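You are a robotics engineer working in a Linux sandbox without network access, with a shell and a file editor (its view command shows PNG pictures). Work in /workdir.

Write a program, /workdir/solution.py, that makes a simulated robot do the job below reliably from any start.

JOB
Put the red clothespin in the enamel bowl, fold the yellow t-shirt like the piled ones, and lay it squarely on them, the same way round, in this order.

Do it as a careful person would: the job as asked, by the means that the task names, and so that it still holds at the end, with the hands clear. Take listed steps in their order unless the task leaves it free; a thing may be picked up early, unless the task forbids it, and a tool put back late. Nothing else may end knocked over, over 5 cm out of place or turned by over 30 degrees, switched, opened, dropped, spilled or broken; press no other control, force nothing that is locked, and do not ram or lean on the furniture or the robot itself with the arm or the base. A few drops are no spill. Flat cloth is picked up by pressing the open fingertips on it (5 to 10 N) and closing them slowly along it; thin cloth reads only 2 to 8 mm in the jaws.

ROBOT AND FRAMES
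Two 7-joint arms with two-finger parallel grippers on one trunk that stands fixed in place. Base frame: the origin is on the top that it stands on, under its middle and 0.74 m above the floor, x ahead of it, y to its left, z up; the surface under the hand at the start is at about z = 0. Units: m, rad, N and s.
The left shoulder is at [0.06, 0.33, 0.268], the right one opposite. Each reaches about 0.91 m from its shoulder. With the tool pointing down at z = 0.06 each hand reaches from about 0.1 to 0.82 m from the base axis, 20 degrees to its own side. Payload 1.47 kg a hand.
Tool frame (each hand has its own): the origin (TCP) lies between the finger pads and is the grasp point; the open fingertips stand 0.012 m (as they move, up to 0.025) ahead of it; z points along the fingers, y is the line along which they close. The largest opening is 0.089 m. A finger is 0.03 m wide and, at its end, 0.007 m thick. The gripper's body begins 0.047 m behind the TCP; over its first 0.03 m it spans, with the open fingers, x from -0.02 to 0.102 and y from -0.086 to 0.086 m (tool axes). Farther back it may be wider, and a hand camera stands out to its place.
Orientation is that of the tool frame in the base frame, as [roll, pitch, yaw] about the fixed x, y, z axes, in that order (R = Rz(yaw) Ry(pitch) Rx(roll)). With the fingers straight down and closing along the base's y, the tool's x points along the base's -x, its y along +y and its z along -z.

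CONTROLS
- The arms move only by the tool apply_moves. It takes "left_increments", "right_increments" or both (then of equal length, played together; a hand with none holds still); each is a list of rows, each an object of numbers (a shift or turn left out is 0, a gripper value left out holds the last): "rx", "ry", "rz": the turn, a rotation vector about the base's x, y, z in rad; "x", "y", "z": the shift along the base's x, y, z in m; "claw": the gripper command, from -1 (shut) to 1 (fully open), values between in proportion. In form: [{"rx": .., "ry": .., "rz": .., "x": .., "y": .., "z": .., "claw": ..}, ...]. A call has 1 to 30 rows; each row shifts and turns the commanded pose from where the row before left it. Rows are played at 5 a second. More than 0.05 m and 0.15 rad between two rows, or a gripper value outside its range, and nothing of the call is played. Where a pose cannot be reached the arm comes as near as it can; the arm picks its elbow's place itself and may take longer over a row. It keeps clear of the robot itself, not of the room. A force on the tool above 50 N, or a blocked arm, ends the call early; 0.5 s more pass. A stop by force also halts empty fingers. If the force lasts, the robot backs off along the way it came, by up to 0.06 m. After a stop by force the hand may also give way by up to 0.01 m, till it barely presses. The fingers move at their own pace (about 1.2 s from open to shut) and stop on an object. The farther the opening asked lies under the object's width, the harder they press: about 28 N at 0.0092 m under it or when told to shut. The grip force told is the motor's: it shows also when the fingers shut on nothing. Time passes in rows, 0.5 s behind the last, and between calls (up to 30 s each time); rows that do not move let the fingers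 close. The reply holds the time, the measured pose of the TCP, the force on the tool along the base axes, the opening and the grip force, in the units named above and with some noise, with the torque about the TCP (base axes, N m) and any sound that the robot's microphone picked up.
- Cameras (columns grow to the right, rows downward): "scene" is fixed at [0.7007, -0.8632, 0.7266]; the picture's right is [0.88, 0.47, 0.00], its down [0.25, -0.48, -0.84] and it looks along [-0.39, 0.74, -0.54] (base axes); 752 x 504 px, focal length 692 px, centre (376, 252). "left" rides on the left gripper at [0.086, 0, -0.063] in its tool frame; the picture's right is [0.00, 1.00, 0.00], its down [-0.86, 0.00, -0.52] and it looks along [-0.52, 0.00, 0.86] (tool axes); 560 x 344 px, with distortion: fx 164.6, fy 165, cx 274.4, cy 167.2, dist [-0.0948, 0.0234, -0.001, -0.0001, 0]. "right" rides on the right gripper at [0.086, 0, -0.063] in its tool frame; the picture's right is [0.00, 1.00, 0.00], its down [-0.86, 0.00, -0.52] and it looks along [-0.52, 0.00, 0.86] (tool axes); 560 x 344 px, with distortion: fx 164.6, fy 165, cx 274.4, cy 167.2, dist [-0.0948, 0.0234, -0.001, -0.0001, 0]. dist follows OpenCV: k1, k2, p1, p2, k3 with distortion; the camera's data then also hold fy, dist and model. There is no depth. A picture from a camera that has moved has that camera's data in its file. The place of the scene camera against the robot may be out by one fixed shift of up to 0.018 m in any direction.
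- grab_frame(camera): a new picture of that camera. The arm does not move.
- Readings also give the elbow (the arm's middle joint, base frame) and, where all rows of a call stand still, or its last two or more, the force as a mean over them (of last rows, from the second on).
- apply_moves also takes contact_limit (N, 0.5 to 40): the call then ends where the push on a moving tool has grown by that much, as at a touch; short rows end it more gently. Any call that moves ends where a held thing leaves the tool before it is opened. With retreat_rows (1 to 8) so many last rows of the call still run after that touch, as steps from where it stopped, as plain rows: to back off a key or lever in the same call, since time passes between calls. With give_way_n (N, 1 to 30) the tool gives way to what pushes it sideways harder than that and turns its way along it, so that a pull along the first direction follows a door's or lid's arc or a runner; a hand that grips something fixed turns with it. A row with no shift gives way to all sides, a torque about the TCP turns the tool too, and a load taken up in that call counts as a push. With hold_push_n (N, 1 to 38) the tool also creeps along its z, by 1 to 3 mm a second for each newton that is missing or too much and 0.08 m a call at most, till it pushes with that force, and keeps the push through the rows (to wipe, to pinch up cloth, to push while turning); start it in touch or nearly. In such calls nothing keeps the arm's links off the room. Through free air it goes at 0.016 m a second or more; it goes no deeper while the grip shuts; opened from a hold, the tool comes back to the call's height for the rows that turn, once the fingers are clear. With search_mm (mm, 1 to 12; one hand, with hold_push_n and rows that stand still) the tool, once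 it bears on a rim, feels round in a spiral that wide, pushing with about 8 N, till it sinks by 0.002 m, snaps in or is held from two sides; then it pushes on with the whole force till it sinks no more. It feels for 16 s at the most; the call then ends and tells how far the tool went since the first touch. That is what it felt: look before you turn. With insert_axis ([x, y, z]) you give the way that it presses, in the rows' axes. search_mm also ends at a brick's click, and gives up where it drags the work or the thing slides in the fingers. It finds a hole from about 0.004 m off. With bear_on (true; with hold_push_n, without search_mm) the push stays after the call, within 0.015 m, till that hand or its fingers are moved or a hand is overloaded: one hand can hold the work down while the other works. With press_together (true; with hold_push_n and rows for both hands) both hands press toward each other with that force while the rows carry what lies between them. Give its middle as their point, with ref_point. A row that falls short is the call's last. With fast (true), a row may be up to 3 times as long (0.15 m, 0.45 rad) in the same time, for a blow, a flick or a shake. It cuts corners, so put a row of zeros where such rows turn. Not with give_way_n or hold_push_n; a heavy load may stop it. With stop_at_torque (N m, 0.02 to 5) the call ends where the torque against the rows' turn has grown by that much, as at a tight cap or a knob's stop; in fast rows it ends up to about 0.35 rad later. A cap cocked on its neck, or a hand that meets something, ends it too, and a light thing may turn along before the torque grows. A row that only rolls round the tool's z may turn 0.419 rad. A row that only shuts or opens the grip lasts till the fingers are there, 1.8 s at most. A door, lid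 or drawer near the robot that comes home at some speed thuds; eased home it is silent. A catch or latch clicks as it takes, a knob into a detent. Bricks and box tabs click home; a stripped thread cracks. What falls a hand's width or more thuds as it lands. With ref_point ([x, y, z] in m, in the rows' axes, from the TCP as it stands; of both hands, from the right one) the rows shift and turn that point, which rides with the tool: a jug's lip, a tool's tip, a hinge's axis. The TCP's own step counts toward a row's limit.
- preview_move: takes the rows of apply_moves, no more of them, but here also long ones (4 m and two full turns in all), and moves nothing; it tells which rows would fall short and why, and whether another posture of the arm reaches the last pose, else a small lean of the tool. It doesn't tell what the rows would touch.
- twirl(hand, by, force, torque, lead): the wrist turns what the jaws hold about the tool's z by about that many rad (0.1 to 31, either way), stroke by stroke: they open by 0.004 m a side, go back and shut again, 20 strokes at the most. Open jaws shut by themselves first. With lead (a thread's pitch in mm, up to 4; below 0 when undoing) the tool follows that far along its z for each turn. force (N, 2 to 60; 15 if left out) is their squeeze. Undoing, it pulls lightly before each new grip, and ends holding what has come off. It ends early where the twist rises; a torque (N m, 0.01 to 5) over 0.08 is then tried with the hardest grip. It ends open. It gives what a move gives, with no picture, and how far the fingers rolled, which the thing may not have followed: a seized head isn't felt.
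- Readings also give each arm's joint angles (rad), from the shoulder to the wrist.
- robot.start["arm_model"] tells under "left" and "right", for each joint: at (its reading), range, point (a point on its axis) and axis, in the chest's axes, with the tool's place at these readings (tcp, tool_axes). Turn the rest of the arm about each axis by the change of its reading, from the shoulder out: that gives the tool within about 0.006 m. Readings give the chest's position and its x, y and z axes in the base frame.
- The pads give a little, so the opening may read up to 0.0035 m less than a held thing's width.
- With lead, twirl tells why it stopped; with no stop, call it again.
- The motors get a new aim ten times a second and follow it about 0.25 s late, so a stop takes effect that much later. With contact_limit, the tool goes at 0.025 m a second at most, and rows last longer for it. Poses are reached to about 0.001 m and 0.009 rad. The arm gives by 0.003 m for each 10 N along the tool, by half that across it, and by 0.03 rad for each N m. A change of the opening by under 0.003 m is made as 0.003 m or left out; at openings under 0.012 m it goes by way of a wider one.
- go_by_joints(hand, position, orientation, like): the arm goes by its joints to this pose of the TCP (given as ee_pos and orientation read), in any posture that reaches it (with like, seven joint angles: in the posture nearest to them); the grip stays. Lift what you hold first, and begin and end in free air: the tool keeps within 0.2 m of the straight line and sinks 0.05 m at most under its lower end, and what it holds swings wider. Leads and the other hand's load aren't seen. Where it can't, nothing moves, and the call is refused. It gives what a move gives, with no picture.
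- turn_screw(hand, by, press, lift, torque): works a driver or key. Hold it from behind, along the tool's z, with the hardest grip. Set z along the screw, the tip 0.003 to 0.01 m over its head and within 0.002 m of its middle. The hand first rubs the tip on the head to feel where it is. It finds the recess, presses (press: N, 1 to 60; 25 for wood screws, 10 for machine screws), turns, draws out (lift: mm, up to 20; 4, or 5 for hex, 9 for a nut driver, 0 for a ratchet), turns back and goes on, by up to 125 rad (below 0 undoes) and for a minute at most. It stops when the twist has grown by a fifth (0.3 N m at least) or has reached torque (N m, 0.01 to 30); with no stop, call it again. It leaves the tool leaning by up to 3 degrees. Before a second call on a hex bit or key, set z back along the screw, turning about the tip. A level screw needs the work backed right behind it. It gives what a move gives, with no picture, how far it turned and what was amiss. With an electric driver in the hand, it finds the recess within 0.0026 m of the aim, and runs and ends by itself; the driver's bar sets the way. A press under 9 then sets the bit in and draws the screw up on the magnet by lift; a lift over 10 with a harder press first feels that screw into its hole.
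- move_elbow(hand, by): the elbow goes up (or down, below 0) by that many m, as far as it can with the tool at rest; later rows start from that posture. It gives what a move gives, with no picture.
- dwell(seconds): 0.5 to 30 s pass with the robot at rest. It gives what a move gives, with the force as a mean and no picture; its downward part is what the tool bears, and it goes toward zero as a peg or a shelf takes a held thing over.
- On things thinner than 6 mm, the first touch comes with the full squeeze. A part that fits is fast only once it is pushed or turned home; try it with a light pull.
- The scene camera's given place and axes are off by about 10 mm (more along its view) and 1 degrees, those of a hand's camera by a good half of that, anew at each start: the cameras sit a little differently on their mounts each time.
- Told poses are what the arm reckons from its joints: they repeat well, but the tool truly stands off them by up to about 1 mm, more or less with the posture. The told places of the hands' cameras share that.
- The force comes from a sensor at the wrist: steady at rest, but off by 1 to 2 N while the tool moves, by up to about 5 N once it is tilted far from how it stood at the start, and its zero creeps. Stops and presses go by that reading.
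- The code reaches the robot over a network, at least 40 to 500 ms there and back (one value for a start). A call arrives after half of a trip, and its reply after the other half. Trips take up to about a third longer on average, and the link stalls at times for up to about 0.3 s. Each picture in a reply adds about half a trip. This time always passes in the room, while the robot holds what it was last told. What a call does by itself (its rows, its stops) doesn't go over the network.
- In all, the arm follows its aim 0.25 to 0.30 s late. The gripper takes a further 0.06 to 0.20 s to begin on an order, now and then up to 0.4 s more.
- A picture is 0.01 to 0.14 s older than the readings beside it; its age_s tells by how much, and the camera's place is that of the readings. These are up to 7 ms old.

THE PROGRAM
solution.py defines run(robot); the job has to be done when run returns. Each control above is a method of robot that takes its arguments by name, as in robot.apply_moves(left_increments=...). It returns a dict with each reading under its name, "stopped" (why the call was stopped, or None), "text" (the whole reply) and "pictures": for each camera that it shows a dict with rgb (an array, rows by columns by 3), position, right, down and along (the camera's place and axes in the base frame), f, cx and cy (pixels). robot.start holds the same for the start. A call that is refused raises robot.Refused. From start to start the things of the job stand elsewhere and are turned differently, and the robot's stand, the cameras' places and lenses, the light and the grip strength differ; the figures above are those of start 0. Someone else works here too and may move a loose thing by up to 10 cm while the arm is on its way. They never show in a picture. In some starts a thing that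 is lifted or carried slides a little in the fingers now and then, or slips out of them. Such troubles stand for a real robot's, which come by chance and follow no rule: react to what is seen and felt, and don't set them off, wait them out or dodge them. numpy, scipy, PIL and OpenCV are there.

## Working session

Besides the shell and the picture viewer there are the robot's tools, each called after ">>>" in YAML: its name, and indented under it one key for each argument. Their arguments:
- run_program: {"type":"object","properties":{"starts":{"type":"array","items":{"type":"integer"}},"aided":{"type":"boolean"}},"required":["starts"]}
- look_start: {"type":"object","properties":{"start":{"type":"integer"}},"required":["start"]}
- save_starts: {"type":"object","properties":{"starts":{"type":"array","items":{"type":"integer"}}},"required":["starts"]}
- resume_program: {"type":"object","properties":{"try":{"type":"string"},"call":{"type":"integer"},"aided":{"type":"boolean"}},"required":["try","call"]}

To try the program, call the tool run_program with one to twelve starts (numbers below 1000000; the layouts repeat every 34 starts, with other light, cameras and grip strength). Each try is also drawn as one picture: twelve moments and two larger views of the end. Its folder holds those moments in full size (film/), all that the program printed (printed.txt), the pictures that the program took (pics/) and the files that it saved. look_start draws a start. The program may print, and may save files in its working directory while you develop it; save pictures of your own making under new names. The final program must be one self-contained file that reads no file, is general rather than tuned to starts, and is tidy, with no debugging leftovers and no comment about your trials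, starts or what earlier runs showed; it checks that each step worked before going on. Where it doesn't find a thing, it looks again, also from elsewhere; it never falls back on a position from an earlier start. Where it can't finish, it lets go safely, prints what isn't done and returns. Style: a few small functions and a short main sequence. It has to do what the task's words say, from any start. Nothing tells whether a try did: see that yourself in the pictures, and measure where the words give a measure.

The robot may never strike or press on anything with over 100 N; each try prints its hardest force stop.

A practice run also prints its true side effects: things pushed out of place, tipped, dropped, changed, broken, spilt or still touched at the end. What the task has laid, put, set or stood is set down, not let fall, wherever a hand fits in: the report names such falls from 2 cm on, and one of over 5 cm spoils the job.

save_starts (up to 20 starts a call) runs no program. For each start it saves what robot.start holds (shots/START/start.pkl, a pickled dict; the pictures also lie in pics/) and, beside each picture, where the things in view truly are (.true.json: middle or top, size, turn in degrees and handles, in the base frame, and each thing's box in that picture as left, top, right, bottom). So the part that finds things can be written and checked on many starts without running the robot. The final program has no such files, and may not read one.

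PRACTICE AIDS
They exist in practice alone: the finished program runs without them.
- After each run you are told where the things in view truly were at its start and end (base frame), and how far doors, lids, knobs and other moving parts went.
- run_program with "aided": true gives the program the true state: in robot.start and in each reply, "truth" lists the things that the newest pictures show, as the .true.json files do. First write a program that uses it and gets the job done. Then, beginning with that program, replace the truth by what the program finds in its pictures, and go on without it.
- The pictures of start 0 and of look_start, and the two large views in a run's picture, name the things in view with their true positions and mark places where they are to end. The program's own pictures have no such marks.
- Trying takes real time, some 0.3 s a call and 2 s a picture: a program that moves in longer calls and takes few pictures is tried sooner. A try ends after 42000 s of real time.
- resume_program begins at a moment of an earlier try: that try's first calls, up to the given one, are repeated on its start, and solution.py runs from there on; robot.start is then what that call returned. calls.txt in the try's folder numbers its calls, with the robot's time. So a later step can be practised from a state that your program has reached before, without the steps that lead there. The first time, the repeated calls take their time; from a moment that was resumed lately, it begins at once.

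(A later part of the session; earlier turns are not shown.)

View /workdir/view/a.png

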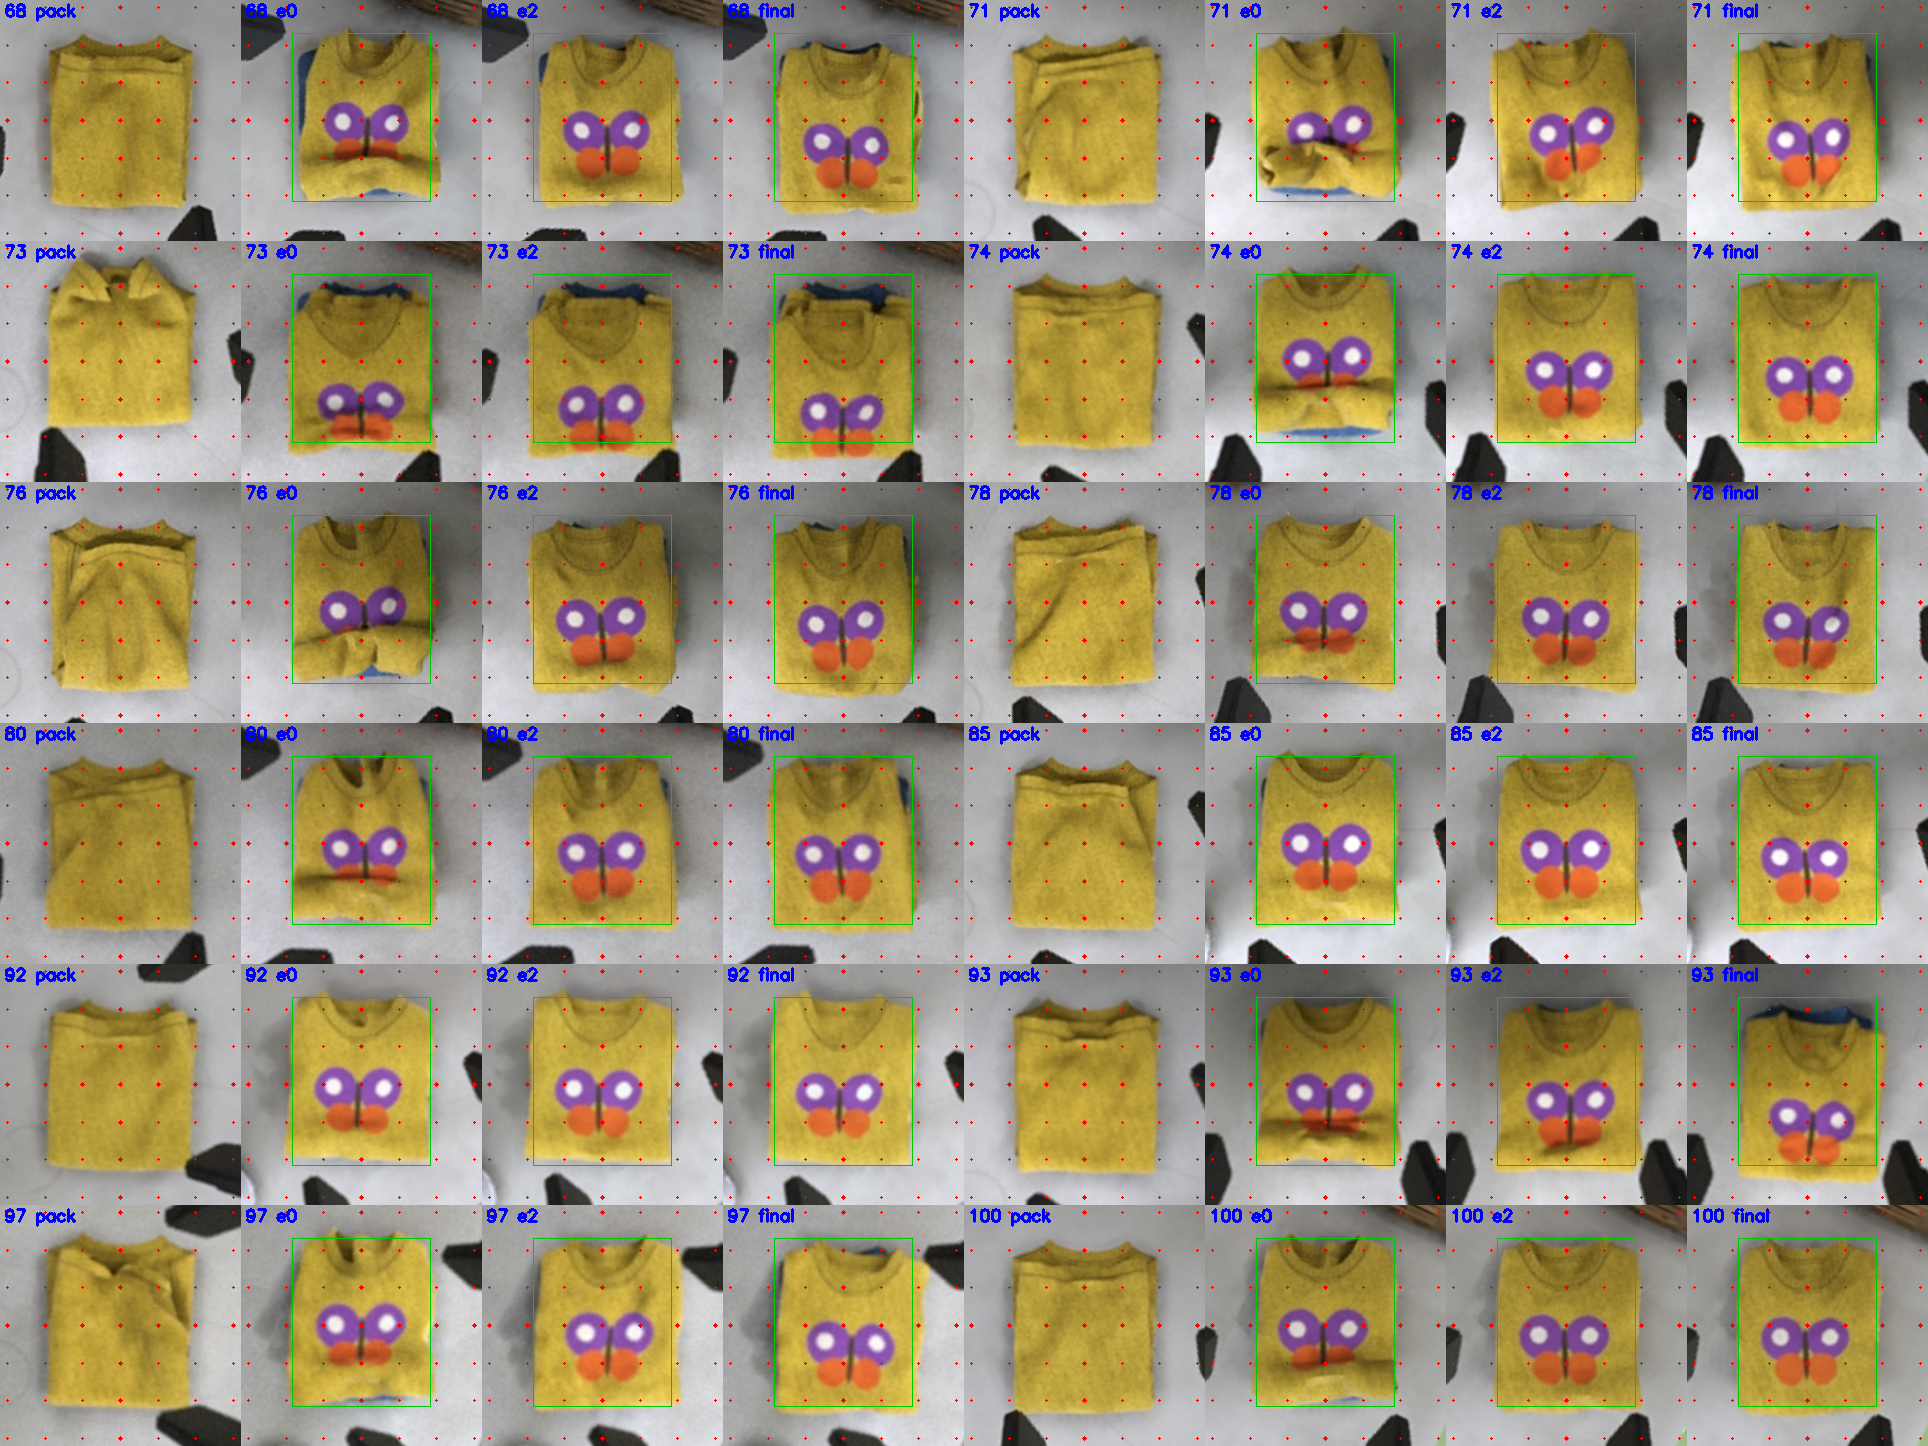

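```bash
cd /workdir && cat src/a_head.py src/b_see.py src/c_cloth_see.py
```

```text
"""Put the red clothespin in the bowl, fold the yellow t-shirt and lay it on the pile.

The shirt lies face down.  Its sides are folded in and its hem is brought up to the collar; the
packet is then lifted by its fold, turned round and laid over on the pile, so that it ends face up.
"""
from collections import namedtuple
from contextlib import suppress

import cv2
import numpy as np
from scipy.optimize import least_squares
from scipy.spatial.transform import Rotation

PI = np.pi
UP = np.array([0.0, 0.0, 1.0])

# The gripper (m).
FULL_OPENING = 0.089
TIP_AHEAD = 0.025                       # fingertips ahead of the TCP, when nearly shut
WRIST_BEHIND = 0.272                    # wrist behind the fingertips
CAMERA_IN_TOOL = np.array([0.086, 0.0, -0.063])
CAMERA_PITCH = 0.544                    # the tool's pitch at which its camera looks straight down
GRIPPER_CORNERS = np.array([(x, side * y, z) for side in (-1, 0, 1) for x, y, z in
                            [(0.0, 0.075, -0.08), (-0.04, 0.06, -0.12), (0.04, 0.06, -0.12), (0.11, 0.02, -0.09)]])
POST_PLATE = (-0.1, 0.05)               # the trunk's post carries a plate from here to there along x

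# The things (m).  The shirt's outline is given along (hem to neck) and across (to the left).
BOWL_RADIUS, BOWL_HEIGHT = 0.071, 0.05
PILE_TOP, PILE_EDGE = 0.042, 0.03       # heights of its top and of its rounded edge
PACKET_EDGE = 0.012                     # height of the folded shirt's edge
SHIRT_LENGTH = 0.447
HALF_SHIRT = [(-0.001, 0.166), (0.264, 0.166), (0.248, 0.205), (0.34, 0.261), (0.395, 0.168),
              (0.437, 0.064), (0.447, 0.055), (0.433, 0.021)]
SPREAD, ONE_SIDE_IN, STRIP, PACKET = range(4)           # the stages of folding, and their outlines
OUTLINES = [np.float32(np.clip(HALF_SHIRT + [(u, -v) for u, v in HALF_SHIRT[::-1]], (fold, -right), (1, left)))
            for fold, left, right in [(-1, 1, 1), (-1, 0.093, 1), (-1, 0.093, 0.093), (0.222, 0.093, 0.093)]]


class Trouble(Exception):
    """A step could not be done."""


def turn(axis, angle):
    return Rotation.from_rotvec(np.multiply(axis, angle)).as_matrix()


def heading(angle):
    return np.array([np.cos(angle), np.sin(angle), 0.0])


def bearing(vector):
    return np.arctan2(vector[1], vector[0])


def wrapped(angle, period=2 * PI):
    return (angle + period / 2) % period - period / 2


def apart(one, other):
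    return np.hypot(one[0] - other[0], one[1] - other[1])


def shares(count):
    return np.arange(1, count + 1) / count


def down(yaw, pitch=0.0):
    """The tool pointing down, its camera looking toward yaw; pitch raises the camera's side."""
    return turn(UP, yaw) @ turn([0, 1, 0], pitch) @ np.diag([-1.0, 1.0, -1.0])


class Patch(namedtuple("Patch", "x y yaw length width", defaults=(0.0, 0.0))):
    """A place on the table with a direction, and the size of what lies there."""

    def at(self, along=0.0, across=0.0, z=0.0):
        return np.array([self.x, self.y, 0.0]) + turn(UP, self.yaw) @ [along, across, z]

    def moved(self, along=0.0, across=0.0, turned=0.0):
        x, y, _ = self.at(along, across)
        return self._replace(x=x, y=y, yaw=self.yaw + turned)

    def local(self, points):
        return (np.asarray(points)[..., :2] - self[:2]) @ turn(UP, self.yaw)[:2, :2]


# ---------------------------------------------------------------------------------- seeing

class View:
    """A picture, balanced to the grey of the table, with its camera."""

    def __init__(self, picture, mount_error=np.zeros(6)):
        rgb = picture["rgb"].astype(np.float32)
        grey = (np.ptp(rgb, axis=2) < 0.25 * rgb.max(2)) & (rgb.max(2) > 80)
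        self.rgb = rgb * (170 / np.median(rgb[grey], axis=0)) if grey.sum() > 2000 else rgb
        self.lens = np.array([[picture["f"], 0, picture["cx"]],
                              [0, picture.get("fy", picture["f"]), picture["cy"]], [0, 0, 1.0]])
        self.dist = np.array(picture.get("dist", np.zeros(5)), float)
        self.told = (np.array(picture["position"]),
                     np.array([picture[k] for k in ("right", "down", "along")]).T)
        self.correct(mount_error)

    def correct(self, mount_error):
        place, axes = self.told
        self.place, self.axes = place + axes @ mount_error[:3], axes @ turn(mount_error[3:], 1)

    def on_level(self, pixels, z):
        """Where the pixels' rays meet the level z, as rows of (x, y)."""
        flat = cv2.undistortPoints(np.float64(pixels).reshape(-1, 1, 2), self.lens, self.dist)[:, 0]
        rays = np.c_[flat, np.ones(len(flat))] @ self.axes.T
        reach = (z - self.place[2]) / np.minimum(rays[:, 2:], -1e-3)
        return self.place[:2] + reach * rays[:, :2]

    def from_above(self, patch, half, z, step=0.002):
        """The level z round a patch as a square picture (rows run along it), and its grid."""
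        ticks = np.arange(-half, half + step / 2, step)
        grid = np.stack(np.meshgrid(ticks, ticks, indexing="ij"), -1)
        points = patch.at(z=z) + grid @ turn(UP, patch.yaw)[:, :2].T
        x, y, depth = np.moveaxis((points - self.place) @ self.axes, -1, 0)
        x, y = x / np.maximum(depth, 1e-3), y / np.maximum(depth, 1e-3)
        r2 = np.minimum(x * x + y * y, 20)
        bulge = 1 + self.dist[0] * r2 + self.dist[1] * r2 ** 2
        column, row = (np.float32(v * bulge * k[i] + k[2]) for i, (v, k) in enumerate(zip((x, y), self.lens)))
        return cv2.remap(self.rgb, column, row, cv2.INTER_LINEAR), points[..., :2]


def coloured(rgb, name):
    """Which pixels have this colour."""
    hue_from, hue_to, saturation, value = {
        "red": (-22, 12, 0.33, 45), "yellow": (40, 66, 0.45, 60),
        "green": (100, 150, 0.5, 35), "blue": (195, 240, 0.3, 55)}[name]
    h, s, v = np.moveaxis(cv2.cvtColor(np.float32(rgb), cv2.COLOR_RGB2HSV), -1, 0)
    return ((h - hue_from) % 360 < hue_to - hue_from) & (s > saturation) & (v > value)


def blobs(mask, least=12):
    """The connected parts of a mask, largest first."""
    count, labels, stats, _ = cv2.connectedComponentsWithStats(np.uint8(mask))
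    order = 1 + np.argsort(-stats[1:, cv2.CC_STAT_AREA])
    return [labels == i for i in order[:20] if stats[i, cv2.CC_STAT_AREA] >= least]


def spread_of(points):
    """The patch that has the middle and the spread of these points; its yaw is the long way."""
    variances, axes = np.linalg.eigh(np.cov(points.T))
    return Patch(*points.mean(0), bearing(axes[:, 1]), *np.sqrt(12 * np.abs(variances[::-1])))


TABLE = Patch(0.4, -0.1, 0.0)
TABLE_HALF = 0.76


def find_pin(view):
    """The red clothespin, or None."""
    rgb, points = view.from_above(TABLE, TABLE_HALF, 0.012)
    red = cv2.morphologyEx(np.uint8(coloured(rgb, "red")), cv2.MORPH_CLOSE, np.ones((3, 3)))
    for blob in blobs(red, 100):
        pin = spread_of(points[blob])
        if 0.06 < pin.length < 0.125 and 0.008 < pin.width < min(0.045, 0.6 * pin.length):
            return pin
    return None


def find_bowl(view):
    """The bowl, known by its blue rim, or None.  Its yaw is that of the green pin in it."""
    rgb, points = view.from_above(TABLE, TABLE_HALF, BOWL_HEIGHT)
    blueness = (rgb[..., 2] - rgb[..., :2].mean(-1)) / (rgb.mean(-1) + 40)
    line = np.clip(cv2.morphologyEx(blueness, cv2.MORPH_TOPHAT, np.ones((9, 9))), 0, 0.2)
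    radius = np.hypot(*np.mgrid[-44:45, -44:45]) * 0.002
    rim = np.abs(radius - BOWL_RADIUS) < 0.003
    beside = np.abs(np.abs(radius - BOWL_RADIUS) - 0.012) < 0.003
    score = cv2.filter2D(line, -1, rim / rim.sum() - beside / beside.sum(), borderType=cv2.BORDER_CONSTANT)
    middle = points[np.unravel_index(score.argmax(), score.shape)]
    x, y = np.moveaxis(points - middle, -1, 0)
    on_rim = (np.abs(np.hypot(x, y) - BOWL_RADIUS) < 0.004) & (line > 0.04)
    find_bowl.score = score.max(), len(np.unique(np.arctan2(y[on_rim], x[on_rim]) // (PI / 18))) #DEV
    if score.max() < 0.035 or len(np.unique(np.arctan2(y[on_rim], x[on_rim]) // (PI / 18))) < 12:
        return None
    green = coloured(rgb, "green") & (np.hypot(x, y) < BOWL_RADIUS)
    return Patch(*middle, spread_of(points[green]).yaw if green.sum() > 30 else 0.0)


def cloth_edge(view):
    """Pixels along the edge of the largest yellow thing, where it borders on the bare table."""
    rgb = cv2.resize(view.rgb, None, fx=3, fy=3, interpolation=cv2.INTER_CUBIC)
    parts = blobs(coloured(rgb, "yellow"), 5000)
    if not parts:
        return np.zeros((0, 2))
    yellowness = rgb[..., :2].min(-1) - rgb[..., 2]
    near = cv2.dilate(np.uint8(parts[0]), np.ones((9, 9))) > 0
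    cloth = np.uint8(near & (yellowness > 0.5 * np.median(yellowness[parts[0]])))
    edge = max(cv2.findContours(cloth, cv2.RETR_EXTERNAL, cv2.CHAIN_APPROX_NONE)[0], key=len)[::5, 0]
    darkest = cv2.erode(rgb.max(-1), np.ones((15, 15)), borderValue=0)[edge[:, 1], edge[:, 0]]
    return (edge[darkest > 70] - 1) / 3


def off_outline(points, stage):
    """How far points, given in the shirt's own axes, lie inside its outline at this stage."""
    outline = OUTLINES[stage]
    offset, run = points[:, None] - outline, np.roll(outline, -1, 0) - outline
    share = np.clip((offset * run).sum(-1) / ((run ** 2).sum(-1) + 1e-12), 0, 1)
    distance = np.linalg.norm(offset - share[..., None] * run, axis=-1).min(1)
    inside = [cv2.pointPolygonTest(outline, tuple(p), False) >= 0 for p in points.tolist()]
    return np.where(inside, distance, -distance)


def find_shirt(view, stages, yaws):
    """The shirt (its place is where the middle of the spread hem would be) and its stage, or two Nones."""
    points = view.on_level(cloth_edge(view)[::3], 0.003)
    if len(points) < 40:
        return None, None

    def fitted(stage, yaw):
        def misfit(p):
            return off_outline(Patch(*p).local(points), stage)

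        middle = (OUTLINES[stage].min(0) + OUTLINES[stage].max(0)) / 2
        corners = np.percentile(Patch(0, 0, yaw).local(points), [0, 100], axis=0)
        guess = np.r_[Patch(0, 0, yaw).at(*corners.mean(0) - middle)[:2], yaw]
        fit = least_squares(misfit, guess, loss="soft_l1", f_scale=0.005, max_nfev=40)
        return np.mean(np.abs(fit.fun) < 0.012) - fit.cost, Patch(*fit.x[:2], wrapped(fit.x[2])), stage

    share, shirt, stage = max(fitted(stage, yaw) for stage in stages for yaw in yaws)
    find_shirt.share = share #DEV
    return (shirt, stage) if share > 0.55 else (None, None)


def lies_at(view, shirt, stage, leeway):
    """Whether the cloth's edge near the camera follows the shirt's outline better here than some way off."""
    points = view.on_level(cloth_edge(view), 0.006)
    points = shirt.local(points[np.linalg.norm(points - view.place[:2], axis=1) < 0.25])
    shifts = [leeway * far * heading(way * PI / 4)[:2] for far in (2.5, 4.5, 6.5) for way in range(8)]
    here, *elsewhere = [np.sum(np.abs(off_outline(points - shift, stage)) < leeway) for shift in [0] + shifts]
    lies_at.share = here / max(1, len(points)), max(elsewhere) / max(1, len(points)) #DEV
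    return here > max(20, 0.4 * len(points), *elsewhere)


def fit_shirt_and_camera(views, shirt):
    """The shirt's place and the error of the camera's mount that make all views agree."""
    edges = [cloth_edge(view) for view in views]

    def misfit(p):
        parts = [np.tile(p[3:] * [0.17, 0.17, 0.17, 0.1, 0.1, 0.1], 100)]      # the error is likely small
        for view, edge in zip(views, edges):
            view.correct(p[3:])
            parts.append(off_outline(Patch(*p[:3]).local(view.on_level(edge, 0.002)), SPREAD))
        return np.concatenate(parts)

    fit = least_squares(misfit, np.r_[shirt[:3], np.zeros(6)], loss="soft_l1", f_scale=0.003, max_nfev=20)
    fit = least_squares(misfit, fit.x, loss="cauchy", f_scale=0.002, max_nfev=20)
    fit_shirt_and_camera.res = fit.fun #DEV
    return Patch(*fit.x[:3]), fit.x[3:]


def box_round(points, yaw):
    """The rectangle that these points fill, turned as nearly as can be to yaw."""
    def box(angle):
        low, high = np.percentile(Patch(0, 0, angle).local(points), [2, 98], axis=0)
        return Patch(*Patch(0, 0, angle).at(*(low + high) / 2)[:2], angle, *(high - low) / 0.96)
    return min(map(box, yaw + np.radians(np.arange(-45, 45, 0.5))), key=lambda b: b.length * b.width)


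def find_packet(view, near, z):
    """The folded shirt round a patch and its breadth at the shoulders, or None."""
    rgb, points = view.from_above(near, 0.4, z)
    parts = blobs(coloured(rgb, "yellow"), 3000)
    if not parts:
        return None
    outlines = cv2.findContours(np.uint8(parts[0]), cv2.RETR_EXTERNAL, cv2.CHAIN_APPROX_NONE)[0]
    points = points[cv2.fillPoly(np.uint8(parts[0]), outlines, 1) > 0]
    packet = box_round(points, near.yaw)
    along, across = packet.local(points).T
    return packet, np.ptp(across[np.abs(along - packet.length / 2 + 0.03) < 0.003])


def collar_marks(view, patch, z):
    """How much dark seam shows near the middle of each side: ahead, left, behind and right."""
    rgb, points = view.from_above(patch, 0.14, z, 0.001)
    light = cv2.GaussianBlur(np.log(rgb.sum(-1) + 1), (0, 0), 2)
    seams = cv2.morphologyEx(light, cv2.MORPH_BLACKHAT, np.ones((21, 21)))
    marks = []
    for side in range(4):
        along, across = np.moveaxis(patch._replace(yaw=patch.yaw + side * PI / 2).local(points), -1, 0)
        inset = (patch.length, patch.width)[side % 2] / 2 - along
        marks.append(seams[(inset > 0.02) & (inset < 0.07) & (np.abs(across) < 0.035)].mean())
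    return np.array(marks)


def find_pile(view):
    """The blue shirt on top of the pile, its yaw toward the collar, or None."""
    rgb, points = view.from_above(TABLE, TABLE_HALF + 0.1, PILE_EDGE)
    for blob in blobs(coloured(rgb, "blue"), 5000):
        pile = box_round(points[blob], 0.0)
        if 0.028 < pile.length * pile.width < 0.056 and blob.sum() * 0.002 ** 2 > 0.85 * pile.length * pile.width:
            find_pile.m = collar_marks(view, pile, PILE_EDGE) #DEV
            return box_round(points[blob], pile.yaw + collar_marks(view, pile, PILE_EDGE).argmax() * PI / 2)
    return None


def find_pile_again(view, pile):
    """The pile's place, as far as the end of it that the hanging packet leaves in sight tells it."""
    rgb, points = view.from_above(pile, 0.26, PILE_EDGE)
    parts = blobs(coloured(rgb, "blue"), 2000)
    if not parts:
        return pile
    (back, right), (front, left) = np.percentile(pile.local(points[parts[0]]), [0.5, 99.5], axis=0)
    cut_off = np.any(rgb[cv2.dilate(np.uint8(parts[0]), np.ones((9, 9))) > 0].sum(-1) == 0)
    return pile.moved(front - pile.length / 2 if cut_off else back + pile.length / 2, (left + right) / 2)
```

```bash
cd /workdir && cat src/d_move.py src/e_pin.py src/y_dev.py
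```

```text
# ---------------------------------------------------------------------------------- moving

class Chain:
    """The kinematics of one arm."""

    def __init__(self, start, side):
        model = start["arm_model"][side]
        origin, axes = np.array(start["chest position"]), np.array(start["chest axes"]).T
        self.readings, self.limits = np.array(model["at"]), np.array(model["range"])
        self.points, self.axes = model["point"] @ axes.T + origin, model["axis"] @ axes.T
        self.tcp, self.tool = axes @ model["tcp"] + origin, axes @ np.array(model["tool_axes"]).T
        self.shoulder = self.points[1]

    def forward(self, angles):
        rotation, shift, points, axes = np.eye(3), np.zeros(3), [], []
        for point, axis, own in zip(self.points, self.axes, turn(self.axes, (angles - self.readings)[:, None])):
            points.append(rotation @ point + shift)
            axes.append(rotation @ axis)
            shift, rotation = shift + rotation @ (point - own @ point), rotation @ own
        return rotation @ self.tcp + shift, rotation @ self.tool, np.array(points), np.array(axes)

    def solve(self, tcp, tool, angles):
        for _ in range(60):
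            now, now_tool, points, axes = self.forward(angles)
            error = np.r_[tcp - now, 0.3 * Rotation.from_matrix(tool @ now_tool.T).as_rotvec()]
            jacobian = np.vstack([np.cross(axes, now - points).T, 0.3 * axes.T])
            inverse = jacobian.T @ np.linalg.inv(jacobian @ jacobian.T + 1e-4 * np.eye(6))
            step = inverse @ error - (np.eye(7) - inverse @ jacobian)[:, 2] * 0.3 * angles[2]
            angles = np.clip(angles + step / max(1, np.abs(step).max() / 0.3), *self.limits.T)
        return 100 * np.linalg.norm(error) + abs(angles[4]) + 0.1 * abs(angles[6]), angles.tolist()

    def posture(self, tcp, tool):
        """Joint angles for this pose, with the elbow up and the arm facing it."""
        swing = bearing(tcp - 0.1 * tool[:, 2] - self.shoulder) * self.axes[0, 2]
        return min(self.solve(tcp, tool, np.array([swing, 0, 0, 1.8, 0, 1.2, roll])) for roll in (-2, 0, 2))[1]


class Hand:
    """One arm with its gripper and camera.  A pose is the fingertips' place and the tool's axes."""

    def __init__(self, robot, side):
        self.robot, self.side, self.reply = robot, side, robot.start
        self.chain = Chain(robot.start, side)
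        self.mount_error = np.zeros(6)

    @property
    def gap(self):
        return self.reply[self.side + "_finger_gap"]

    @property
    def holding(self):
        return 0.0015 < self.gap < 0.028

    @property
    def pose(self):
        tool = Rotation.from_euler("xyz", self.reply[self.side + "_orientation"]).as_matrix()
        return self.reply[self.side + "_ee_pos"] + TIP_AHEAD * tool[:, 2], tool

    def polar(self, point):
        """How far a point lies from the arm's upright axis, and in which direction."""
        offset = np.subtract(point[:2], self.chain.shoulder[:2])
        return np.linalg.norm(offset), bearing(offset)

    def out_of_reach(self, tip, tool):
        """By how much the wrist would be too near to the shoulder or too far from it."""
        wrist = tip - WRIST_BEHIND * tool[:, 2] - self.chain.shoulder
        along = wrist @ tool[:, 2]
        stretch = np.hypot(along, np.linalg.norm(wrist - along * tool[:, 2]) - 0.076)
        return max(0.0, 0.2 - np.hypot(*wrist[:2]), 0.136 - stretch, stretch - 0.638)

    def cramped(self, tip, tool, margin=0.0):
        """By how much the gripper would be too near to the post or to the arm's own foot."""
        corners = tip + GRIPPER_CORNERS @ tool.T
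        to_post = np.hypot(corners[:, 0] - np.clip(corners[:, 0], *POST_PLATE), corners[:, 1])
        to_foot = np.linalg.norm((corners - self.chain.shoulder)[:, :2], axis=1)
        return max(0.0, margin + 0.05 - to_post.min(), margin + 0.08 - to_foot.min())

    def eased(self, tip, tool):
        """The pose, with the tool leant in or out just enough to be in reach."""
        radius, direction = self.polar(tip)
        for lean in np.arange(0, 1.2, 0.01) * (1 if radius < 0.4 else -1):
            leant = turn(heading(direction + PI / 2), lean) @ tool
            if not self.out_of_reach(tip, leant):
                break
        return tip, leant

    def play(self, rows, **options):
        """Play rows of increments; tell whether they all ran."""
        for first in range(0, len(rows), 30):
            self.reply = self.robot.apply_moves(**{self.side + "_increments": rows[first:first + 30]}, **options)
            dev_log(self, 'play %d %s' % (len(rows), options)) #DEV
            if self.reply["stopped"]:
                return False
        return True

    def follow(self, poses, opening=None, step=0.049, **options):
        """Go through these poses on straight lines."""
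        (tip, tool), rows = self.pose, []
        for next_tip, next_tool in poses:
            shift = next_tip - tip - TIP_AHEAD * (next_tool - tool)[:, 2]
            spin = Rotation.from_matrix(next_tool @ tool.T).as_rotvec()
            count = int(max(np.linalg.norm(shift) / step, np.linalg.norm(spin) / 0.148)) + 1
            rows += [row(shift / count, spin / count, opening)] * count
            tip, tool = next_tip, next_tool
        return self.play(rows, **options)

    def swing(self, tip, tool):
        tcp = tip - TIP_AHEAD * tool[:, 2]
        self.reply = self.robot.go_by_joints(
            hand=self.side, position=tcp.tolist(), like=self.chain.posture(tcp, tool),
            orientation=Rotation.from_matrix(tool).as_euler("xyz").tolist())
        dev_log(self, 'fly') #DEV

    def fly(self, tip, tool):
        """Go to a pose through free air; where there is no direct way, by way of an upright pose higher up."""
        try:
            self.swing(tip, tool)
        except self.robot.Refused:
            dev_note('REFUSED', tip, tool[:, 2], tool[:, 0]) #DEV
            radius, direction = self.polar((tip + self.pose[0]) / 2)
            middle = self.chain.shoulder + np.clip(radius, 0.3, 0.4) * heading(direction)
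            self.swing(middle, down(direction + PI))
            self.swing(tip, tool)

    def grip(self, opening):
        self.play([row(opening=opening)])

    def back_off(self, height, opening=None):
        """Draw back along the fingers till they are this high."""
        tip, tool = self.pose
        self.follow([above(tip, tool, max(0.0, height - tip[2]))], opening, step=0.03)

    def let_go(self, opening=0.03):
        """Open the fingers, draw them out and rise."""
        tip, tool = self.pose
        out = tip - 0.04 * tool[:, 2]
        points = [tip + 0.003 * t * UP for t in shares(3)] + [out, out + 0.08 * UP]
        self.follow([(point, tool) for point in points], opening)

    def set_down(self):
        """Lower what the hand may hold till it rests, and get clear of it."""
        tip, tool = self.pose
        if self.holding:
            self.follow([(np.r_[tip[:2], 0.004], tool)], contact_limit=4)
        if self.pose[0][2] < 0.11:
            self.let_go(max(0.03, self.gap))

    def look(self, camera=None):
        picture = self.robot.grab_frame(camera=camera or self.side)["pictures"][camera or self.side]
        dev_pic(self, camera or self.side, picture) #DEV
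        return View(picture, np.zeros(6) if camera else self.mount_error)

    def look_down(self, point, height, yaw=None):
        """A picture from straight above a point."""
        radius, direction = self.polar(point)
        if yaw is None:
            yaw = direction - np.interp(radius, [0.3, 0.5], [PI / 2, PI])
        tool = down(yaw, CAMERA_PITCH)
        self.fly(*self.eased(np.r_[point[:2], height] - tool @ (CAMERA_IN_TOOL - TIP_AHEAD * UP), tool))
        if self.gap < FULL_OPENING - 0.005:
            self.grip(FULL_OPENING)
        return self.look()

    def park(self):
        """Draw the hand back, high up, where it is out of the other one's way."""
        direction = -0.6
        yaw = direction + (PI / 2 if self.side == "left" else -PI / 2)
        self.fly(np.r_[(self.chain.shoulder + 0.23 * heading(direction))[:2], 0.42], down(yaw))


def row(shift=(0, 0, 0), spin=(0, 0, 0), opening=None):
    values = dict(zip(("x", "y", "z", "rx", "ry", "rz"), map(float, (*shift, *spin))))
    if opening is not None:
        values["claw"] = float(np.clip(2 * opening / FULL_OPENING - 1, -1, 1))
    return values


def above(tip, tool, height):
    """The pose drawn back along the fingers, so that it is higher by this much."""
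    return tip + tool[:, 2] * height / tool[2, 2], tool


# ---------------------------------------------------------------------------------- the clothespin

PIN_HOVER = 0.14
PIN_OPENING = 0.06


def views_for_pin(hand):
    """Views from where the hand is, from the fixed camera, and then from other places."""
    yield hand.look()
    yield hand.look("scene")
    for place in [(0.3, 0.1, 0.3), (0.3, 0.26, 0.3)]:
        for yaw in (PI, PI / 2, -PI / 2):
            hand.fly(*hand.eased(np.array(place), down(hand.polar(place)[1] + yaw)))
            yield hand.look()


def search(hand, finder, name):
    for found in map(finder, views_for_pin(hand)):
        if found and hand.polar(found)[0] < 0.78:
            return found
    raise Trouble(f"the {name} was not found within reach")


def roomy_tool(hand, tip, wish, leeway):
    """Tool axes that fit in at this place, with a yaw near wish or opposite, and upright or keeping a load level."""
    direction = hand.polar(tip)[1]
    slant = np.clip(hand.pose[1][2, :2], -0.25, 0.25) if hand.holding else np.zeros(2)
    leans = [np.eye(3)] + [turn(heading(way * PI / 4), by) for by in (0.1, 0.2, 0.3, 0.4, 0.5) for way in range(8)]

    def cost(choice):
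        off, lean = choice
        tool, roll = lean @ down(wish + off), wrapped(wish + off - direction)
        unfit = hand.out_of_reach(tip, tool) + hand.cramped(tip, tool) + (abs(roll) < 0.3)
        toward_wall = max(0.0, -tool[:, 2] @ heading(bearing(tip))) if hand.holding else 0.0
        return (abs(wrapped(off, PI)) / leeway + abs(wrapped(roll - PI / 2)) / 3 + 100 * unfit + 15 * toward_wall
                + np.hypot(*(tool[2, :2] - slant) * [3, 4.5]))

    offs = [half + step * leeway for half in (0, PI) for step in np.arange(-3, 3.1, 0.5)]
    off, lean = min(((off, lean) for off in offs for lean in leans), key=cost)
    return lean @ down(wish + off)


def hover_over(hand, finder, name, across, leeway):
    """Bring the hand over a thing and follow it till it lies still.  Gives the thing and the tool's axes."""
    thing = search(hand, finder, name)
    for _ in range(6):
        tool = roomy_tool(hand, thing.at(), thing.yaw + across, leeway)
        hand.fly(*above(thing.at(), tool, PIN_HOVER))
        seen = finder(hand.look())
        if seen and apart(seen, thing) < 0.012 and abs(wrapped(seen.yaw - thing.yaw, PI)) < leeway:
            return seen, tool
        thing = seen or search(hand, finder, name)
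    raise Trouble(f"the {name} could not be followed")


def pick_pin(hand):
    """Try once to take the red pin by its middle; tell whether it is held."""
    pin, tool = hover_over(hand, find_pin, "red clothespin", 0.0, 0.12)
    lowest = 0.002 + 0.012 * abs(tool[2, 1]) + 0.015 * abs(tool[2, 0])
    hand.follow([above(pin.at(), tool, height) for height in (0.1, 0.06)], PIN_OPENING)
    seen = find_pin(hand.look())
    if seen and apart(seen, pin) < 0.02:
        hand.follow([above(seen.at(z=lowest), tool, height) for height in (0.03, 0.0)], contact_limit=6)
        if hand.pose[0][2] < lowest + 0.006:
            hand.grip(0.0)
    if not hand.holding:
        hand.grip(PIN_OPENING)
    hand.back_off(PIN_HOVER)
    return hand.holding


def set_pin_in_bowl(hand):
    """Lay the held pin across those in the bowl.  Where the bowl is not as it was seen, look again."""
    for _ in range(4):
        bowl, tool = hover_over(hand, find_bowl, "enamel bowl", PI / 2, 0.6)
        if not hand.holding:
            return
        goal = bowl.at(z=0.02)
        hand.follow([above(goal, tool, height) for height in (0.09, 0.06)])
        seen = find_bowl(hand.look())
        if seen and apart(seen, bowl) < 0.015 and hand.follow([above(goal, tool, 0.028)], contact_limit=5):
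            hand.follow([above(goal, tool, -0.015)], step=0.0015, contact_limit=3)
            hand.grip(hand.gap + 0.012)
            hand.back_off(PIN_HOVER)
            return
        hand.back_off(PIN_HOVER)
    raise Trouble("the bowl could not be reached")


def pin_lies_in_bowl(hand):
    for view in views_for_pin(hand):
        pin, bowl = find_pin(view), find_bowl(view)
        dev_note('check', pin, bowl) #DEV
        if pin and bowl:
            return apart(pin, bowl) < BOWL_RADIUS - 0.025
    return False


def put_pin_in_bowl(hand):
    for _ in range(6):
        if pick_pin(hand):
            dev_drop(hand) #DEV
            set_pin_in_bowl(hand)
        hand.grip(FULL_OPENING)
        if pin_lies_in_bowl(hand):
            return
    raise Trouble("the red clothespin did not get into the bowl")




import json, time, traceback, shutil
DEV = dict(log=open('log.txt', 'w'), t0=time.time(), n=0, tag=None, last=None, fool={}, k=0)
def dev_note(*a):
    print(*[('P(%s)' % ' '.join('%.3f' % x for x in v)) if isinstance(v, Patch) else (np.round(v, 3) if isinstance(v, (np.ndarray, float, tuple)) else v) for v in a], file=DEV['log'], flush=True)
def dev_log(h, what):
    l, s = h.reply, h.side
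    dev_note(f"[{l['clock']:.1f} {time.time()-DEV['t0']:.0f}] {s[0].upper()} {what} tip={np.round(h.pose[0],3)} z={np.round(h.pose[1][:,2],2)} f={l[s+'_ft_force']} gap={h.gap} g={l[s+'_grasp_force']} q={np.round(l[s+'_joint angles'],1)}", 'STOP:' + str(l['stopped'])[:120] if l['stopped'] else '')
def dev_pic(h, cam, c):
    tag = DEV['last'] = DEV['tag'] or 'p%02d' % DEV['n']; DEV['n'] += 1; DEV['tag'] = None
    cv2.imwrite(f'{tag}.png', c['rgb'][:, :, ::-1]); d = {k: (v.tolist() if hasattr(v, 'tolist') else v) for k, v in c.items() if k != 'rgb'}
    d['fix'] = (h.mount_error if cam == h.side else np.zeros(6)).tolist(); json.dump(d, open(f'{tag}.json', 'w')); dev_note('pic', tag, cam)
def dev_copy(a, b):
    for e in ('.png', '.json'): shutil.copy(DEV['last'] + e, b + e)
def dev_tag(t): DEV['tag'] = t
def dev_snap(h, tag, cam=None): dev_tag(tag); h.look(cam)
def dev_save(name, p): json.dump([float(x) for x in p], open(name + '.frame', 'w')); dev_note(name, p)
def dev_trace(): dev_note(traceback.format_exc())
def dev_layout(shirt):
    k = int(np.argmin(np.linalg.norm(np.array(CENTRES) - shirt.at(0.231)[:2], axis=1)))
    v = dict(VAR.get(k, {})); DEV['fool'] = dict(v.pop('fool', {})); DEV['extra'] = v.pop('extra', []); globals().update(v); dev_note('layout', k, VAR.get(k))
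def dev_fool(name, p):
    if name in DEV['fool']: dev_note('FOOL', name); return p.moved(*DEV['fool'].pop(name))
    return p
def dev_packet(near, z, p, sh):
    tag = 'pack' if z < 0.03 else 'e%d' % DEV['k']; dev_copy(0, tag); dev_save(tag, p)
    if z > 0.03:
        DEV['k'] += 1; dev_copy(0, 'final')
        print(tag, *np.round(1000 * np.r_[near.local(p[:2]), p.length, p.width, sh]).astype(int), round(np.degrees(wrapped(p.yaw - near.yaw))), 'z%s' % DEV.get('top'), end=' | ')
    else: print('pack z%s' % DEV.get('top'), end=' | ')
def dev_look(h, pile): see_packet(h, pile, 0.054)
def dev_low(right, pile):
    for what, u, v in DEV.get('extra', []):
        if what == 'fold': smooth_fold(right, pile.moved(u, v))
        if what == 'pat':
            tip, tool = right.eased(pile.at(u, v, PILE_TOP + 0.016), down(pile.yaw - PI))
            right.fly(*right.eased(tip + 0.08 * UP, tool)); right.follow([right.eased(tip + h * UP, tool) for h in (0.05, 0.025, 0.01, 0.0)], 0.089)
            right.play([row(-0.001 * UP)] + [row()] * 8, hold_push_n=10); right.follow([right.eased(right.pose[0] + h * UP, tool) for h in (0.02, 0.08)])
        if what == 'see': see_packet(right, pile, 0.054)
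    radius, az = right.polar(pile)
    yaw = az - np.interp(radius, [0.3, 0.5], [PI / 2, 0.6 * PI])
    right.fly(*right.eased(pile.at(z=0.15) - 0.1 * heading(yaw), down(yaw, -0.1))); dev_snap(right, 'low')
def dev_drop(h):
    x, y = h.robot.start['left_ee_pos'][:2]
    if DEV.get('drop') is None: DEV['drop'] = any(t['name'] == 'red clothespin' and min(apart(t['centre'], q) for q in DROPS + [(9, 9)]) < 0.002 for t in DEV['start'])
    if DEV['drop']: DEV['drop'] = False; dev_note('DROP'); h.grip(0.03); h.grip(0.0)
class Proxy:
    def __init__(s, r): s.r = r
    def __getattr__(s, n): return getattr(s.r, n)
    def grab_frame(s, camera):
        reply = s.r.grab_frame(camera=camera)
        for t in dev_things(reply):
            if t['name'] == 'yellow t-shirt': DEV['top'] = round(1000 * t['top_z']); dev_note('truth', json.dumps(t))
            if t['name'] == 'folded blue t-shirt': dev_note('truth', json.dumps(t))
        return reply
def dev_things(reply):
    t = reply.get('truth') or []
    return t.get('things', []) if isinstance(t, dict) else t
real_run = run
def run(robot):
    DEV['start'] = dev_things(robot.start); dev_note(str(robot.start.get('truth'))[:300])
    real_run(Proxy(robot))
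```

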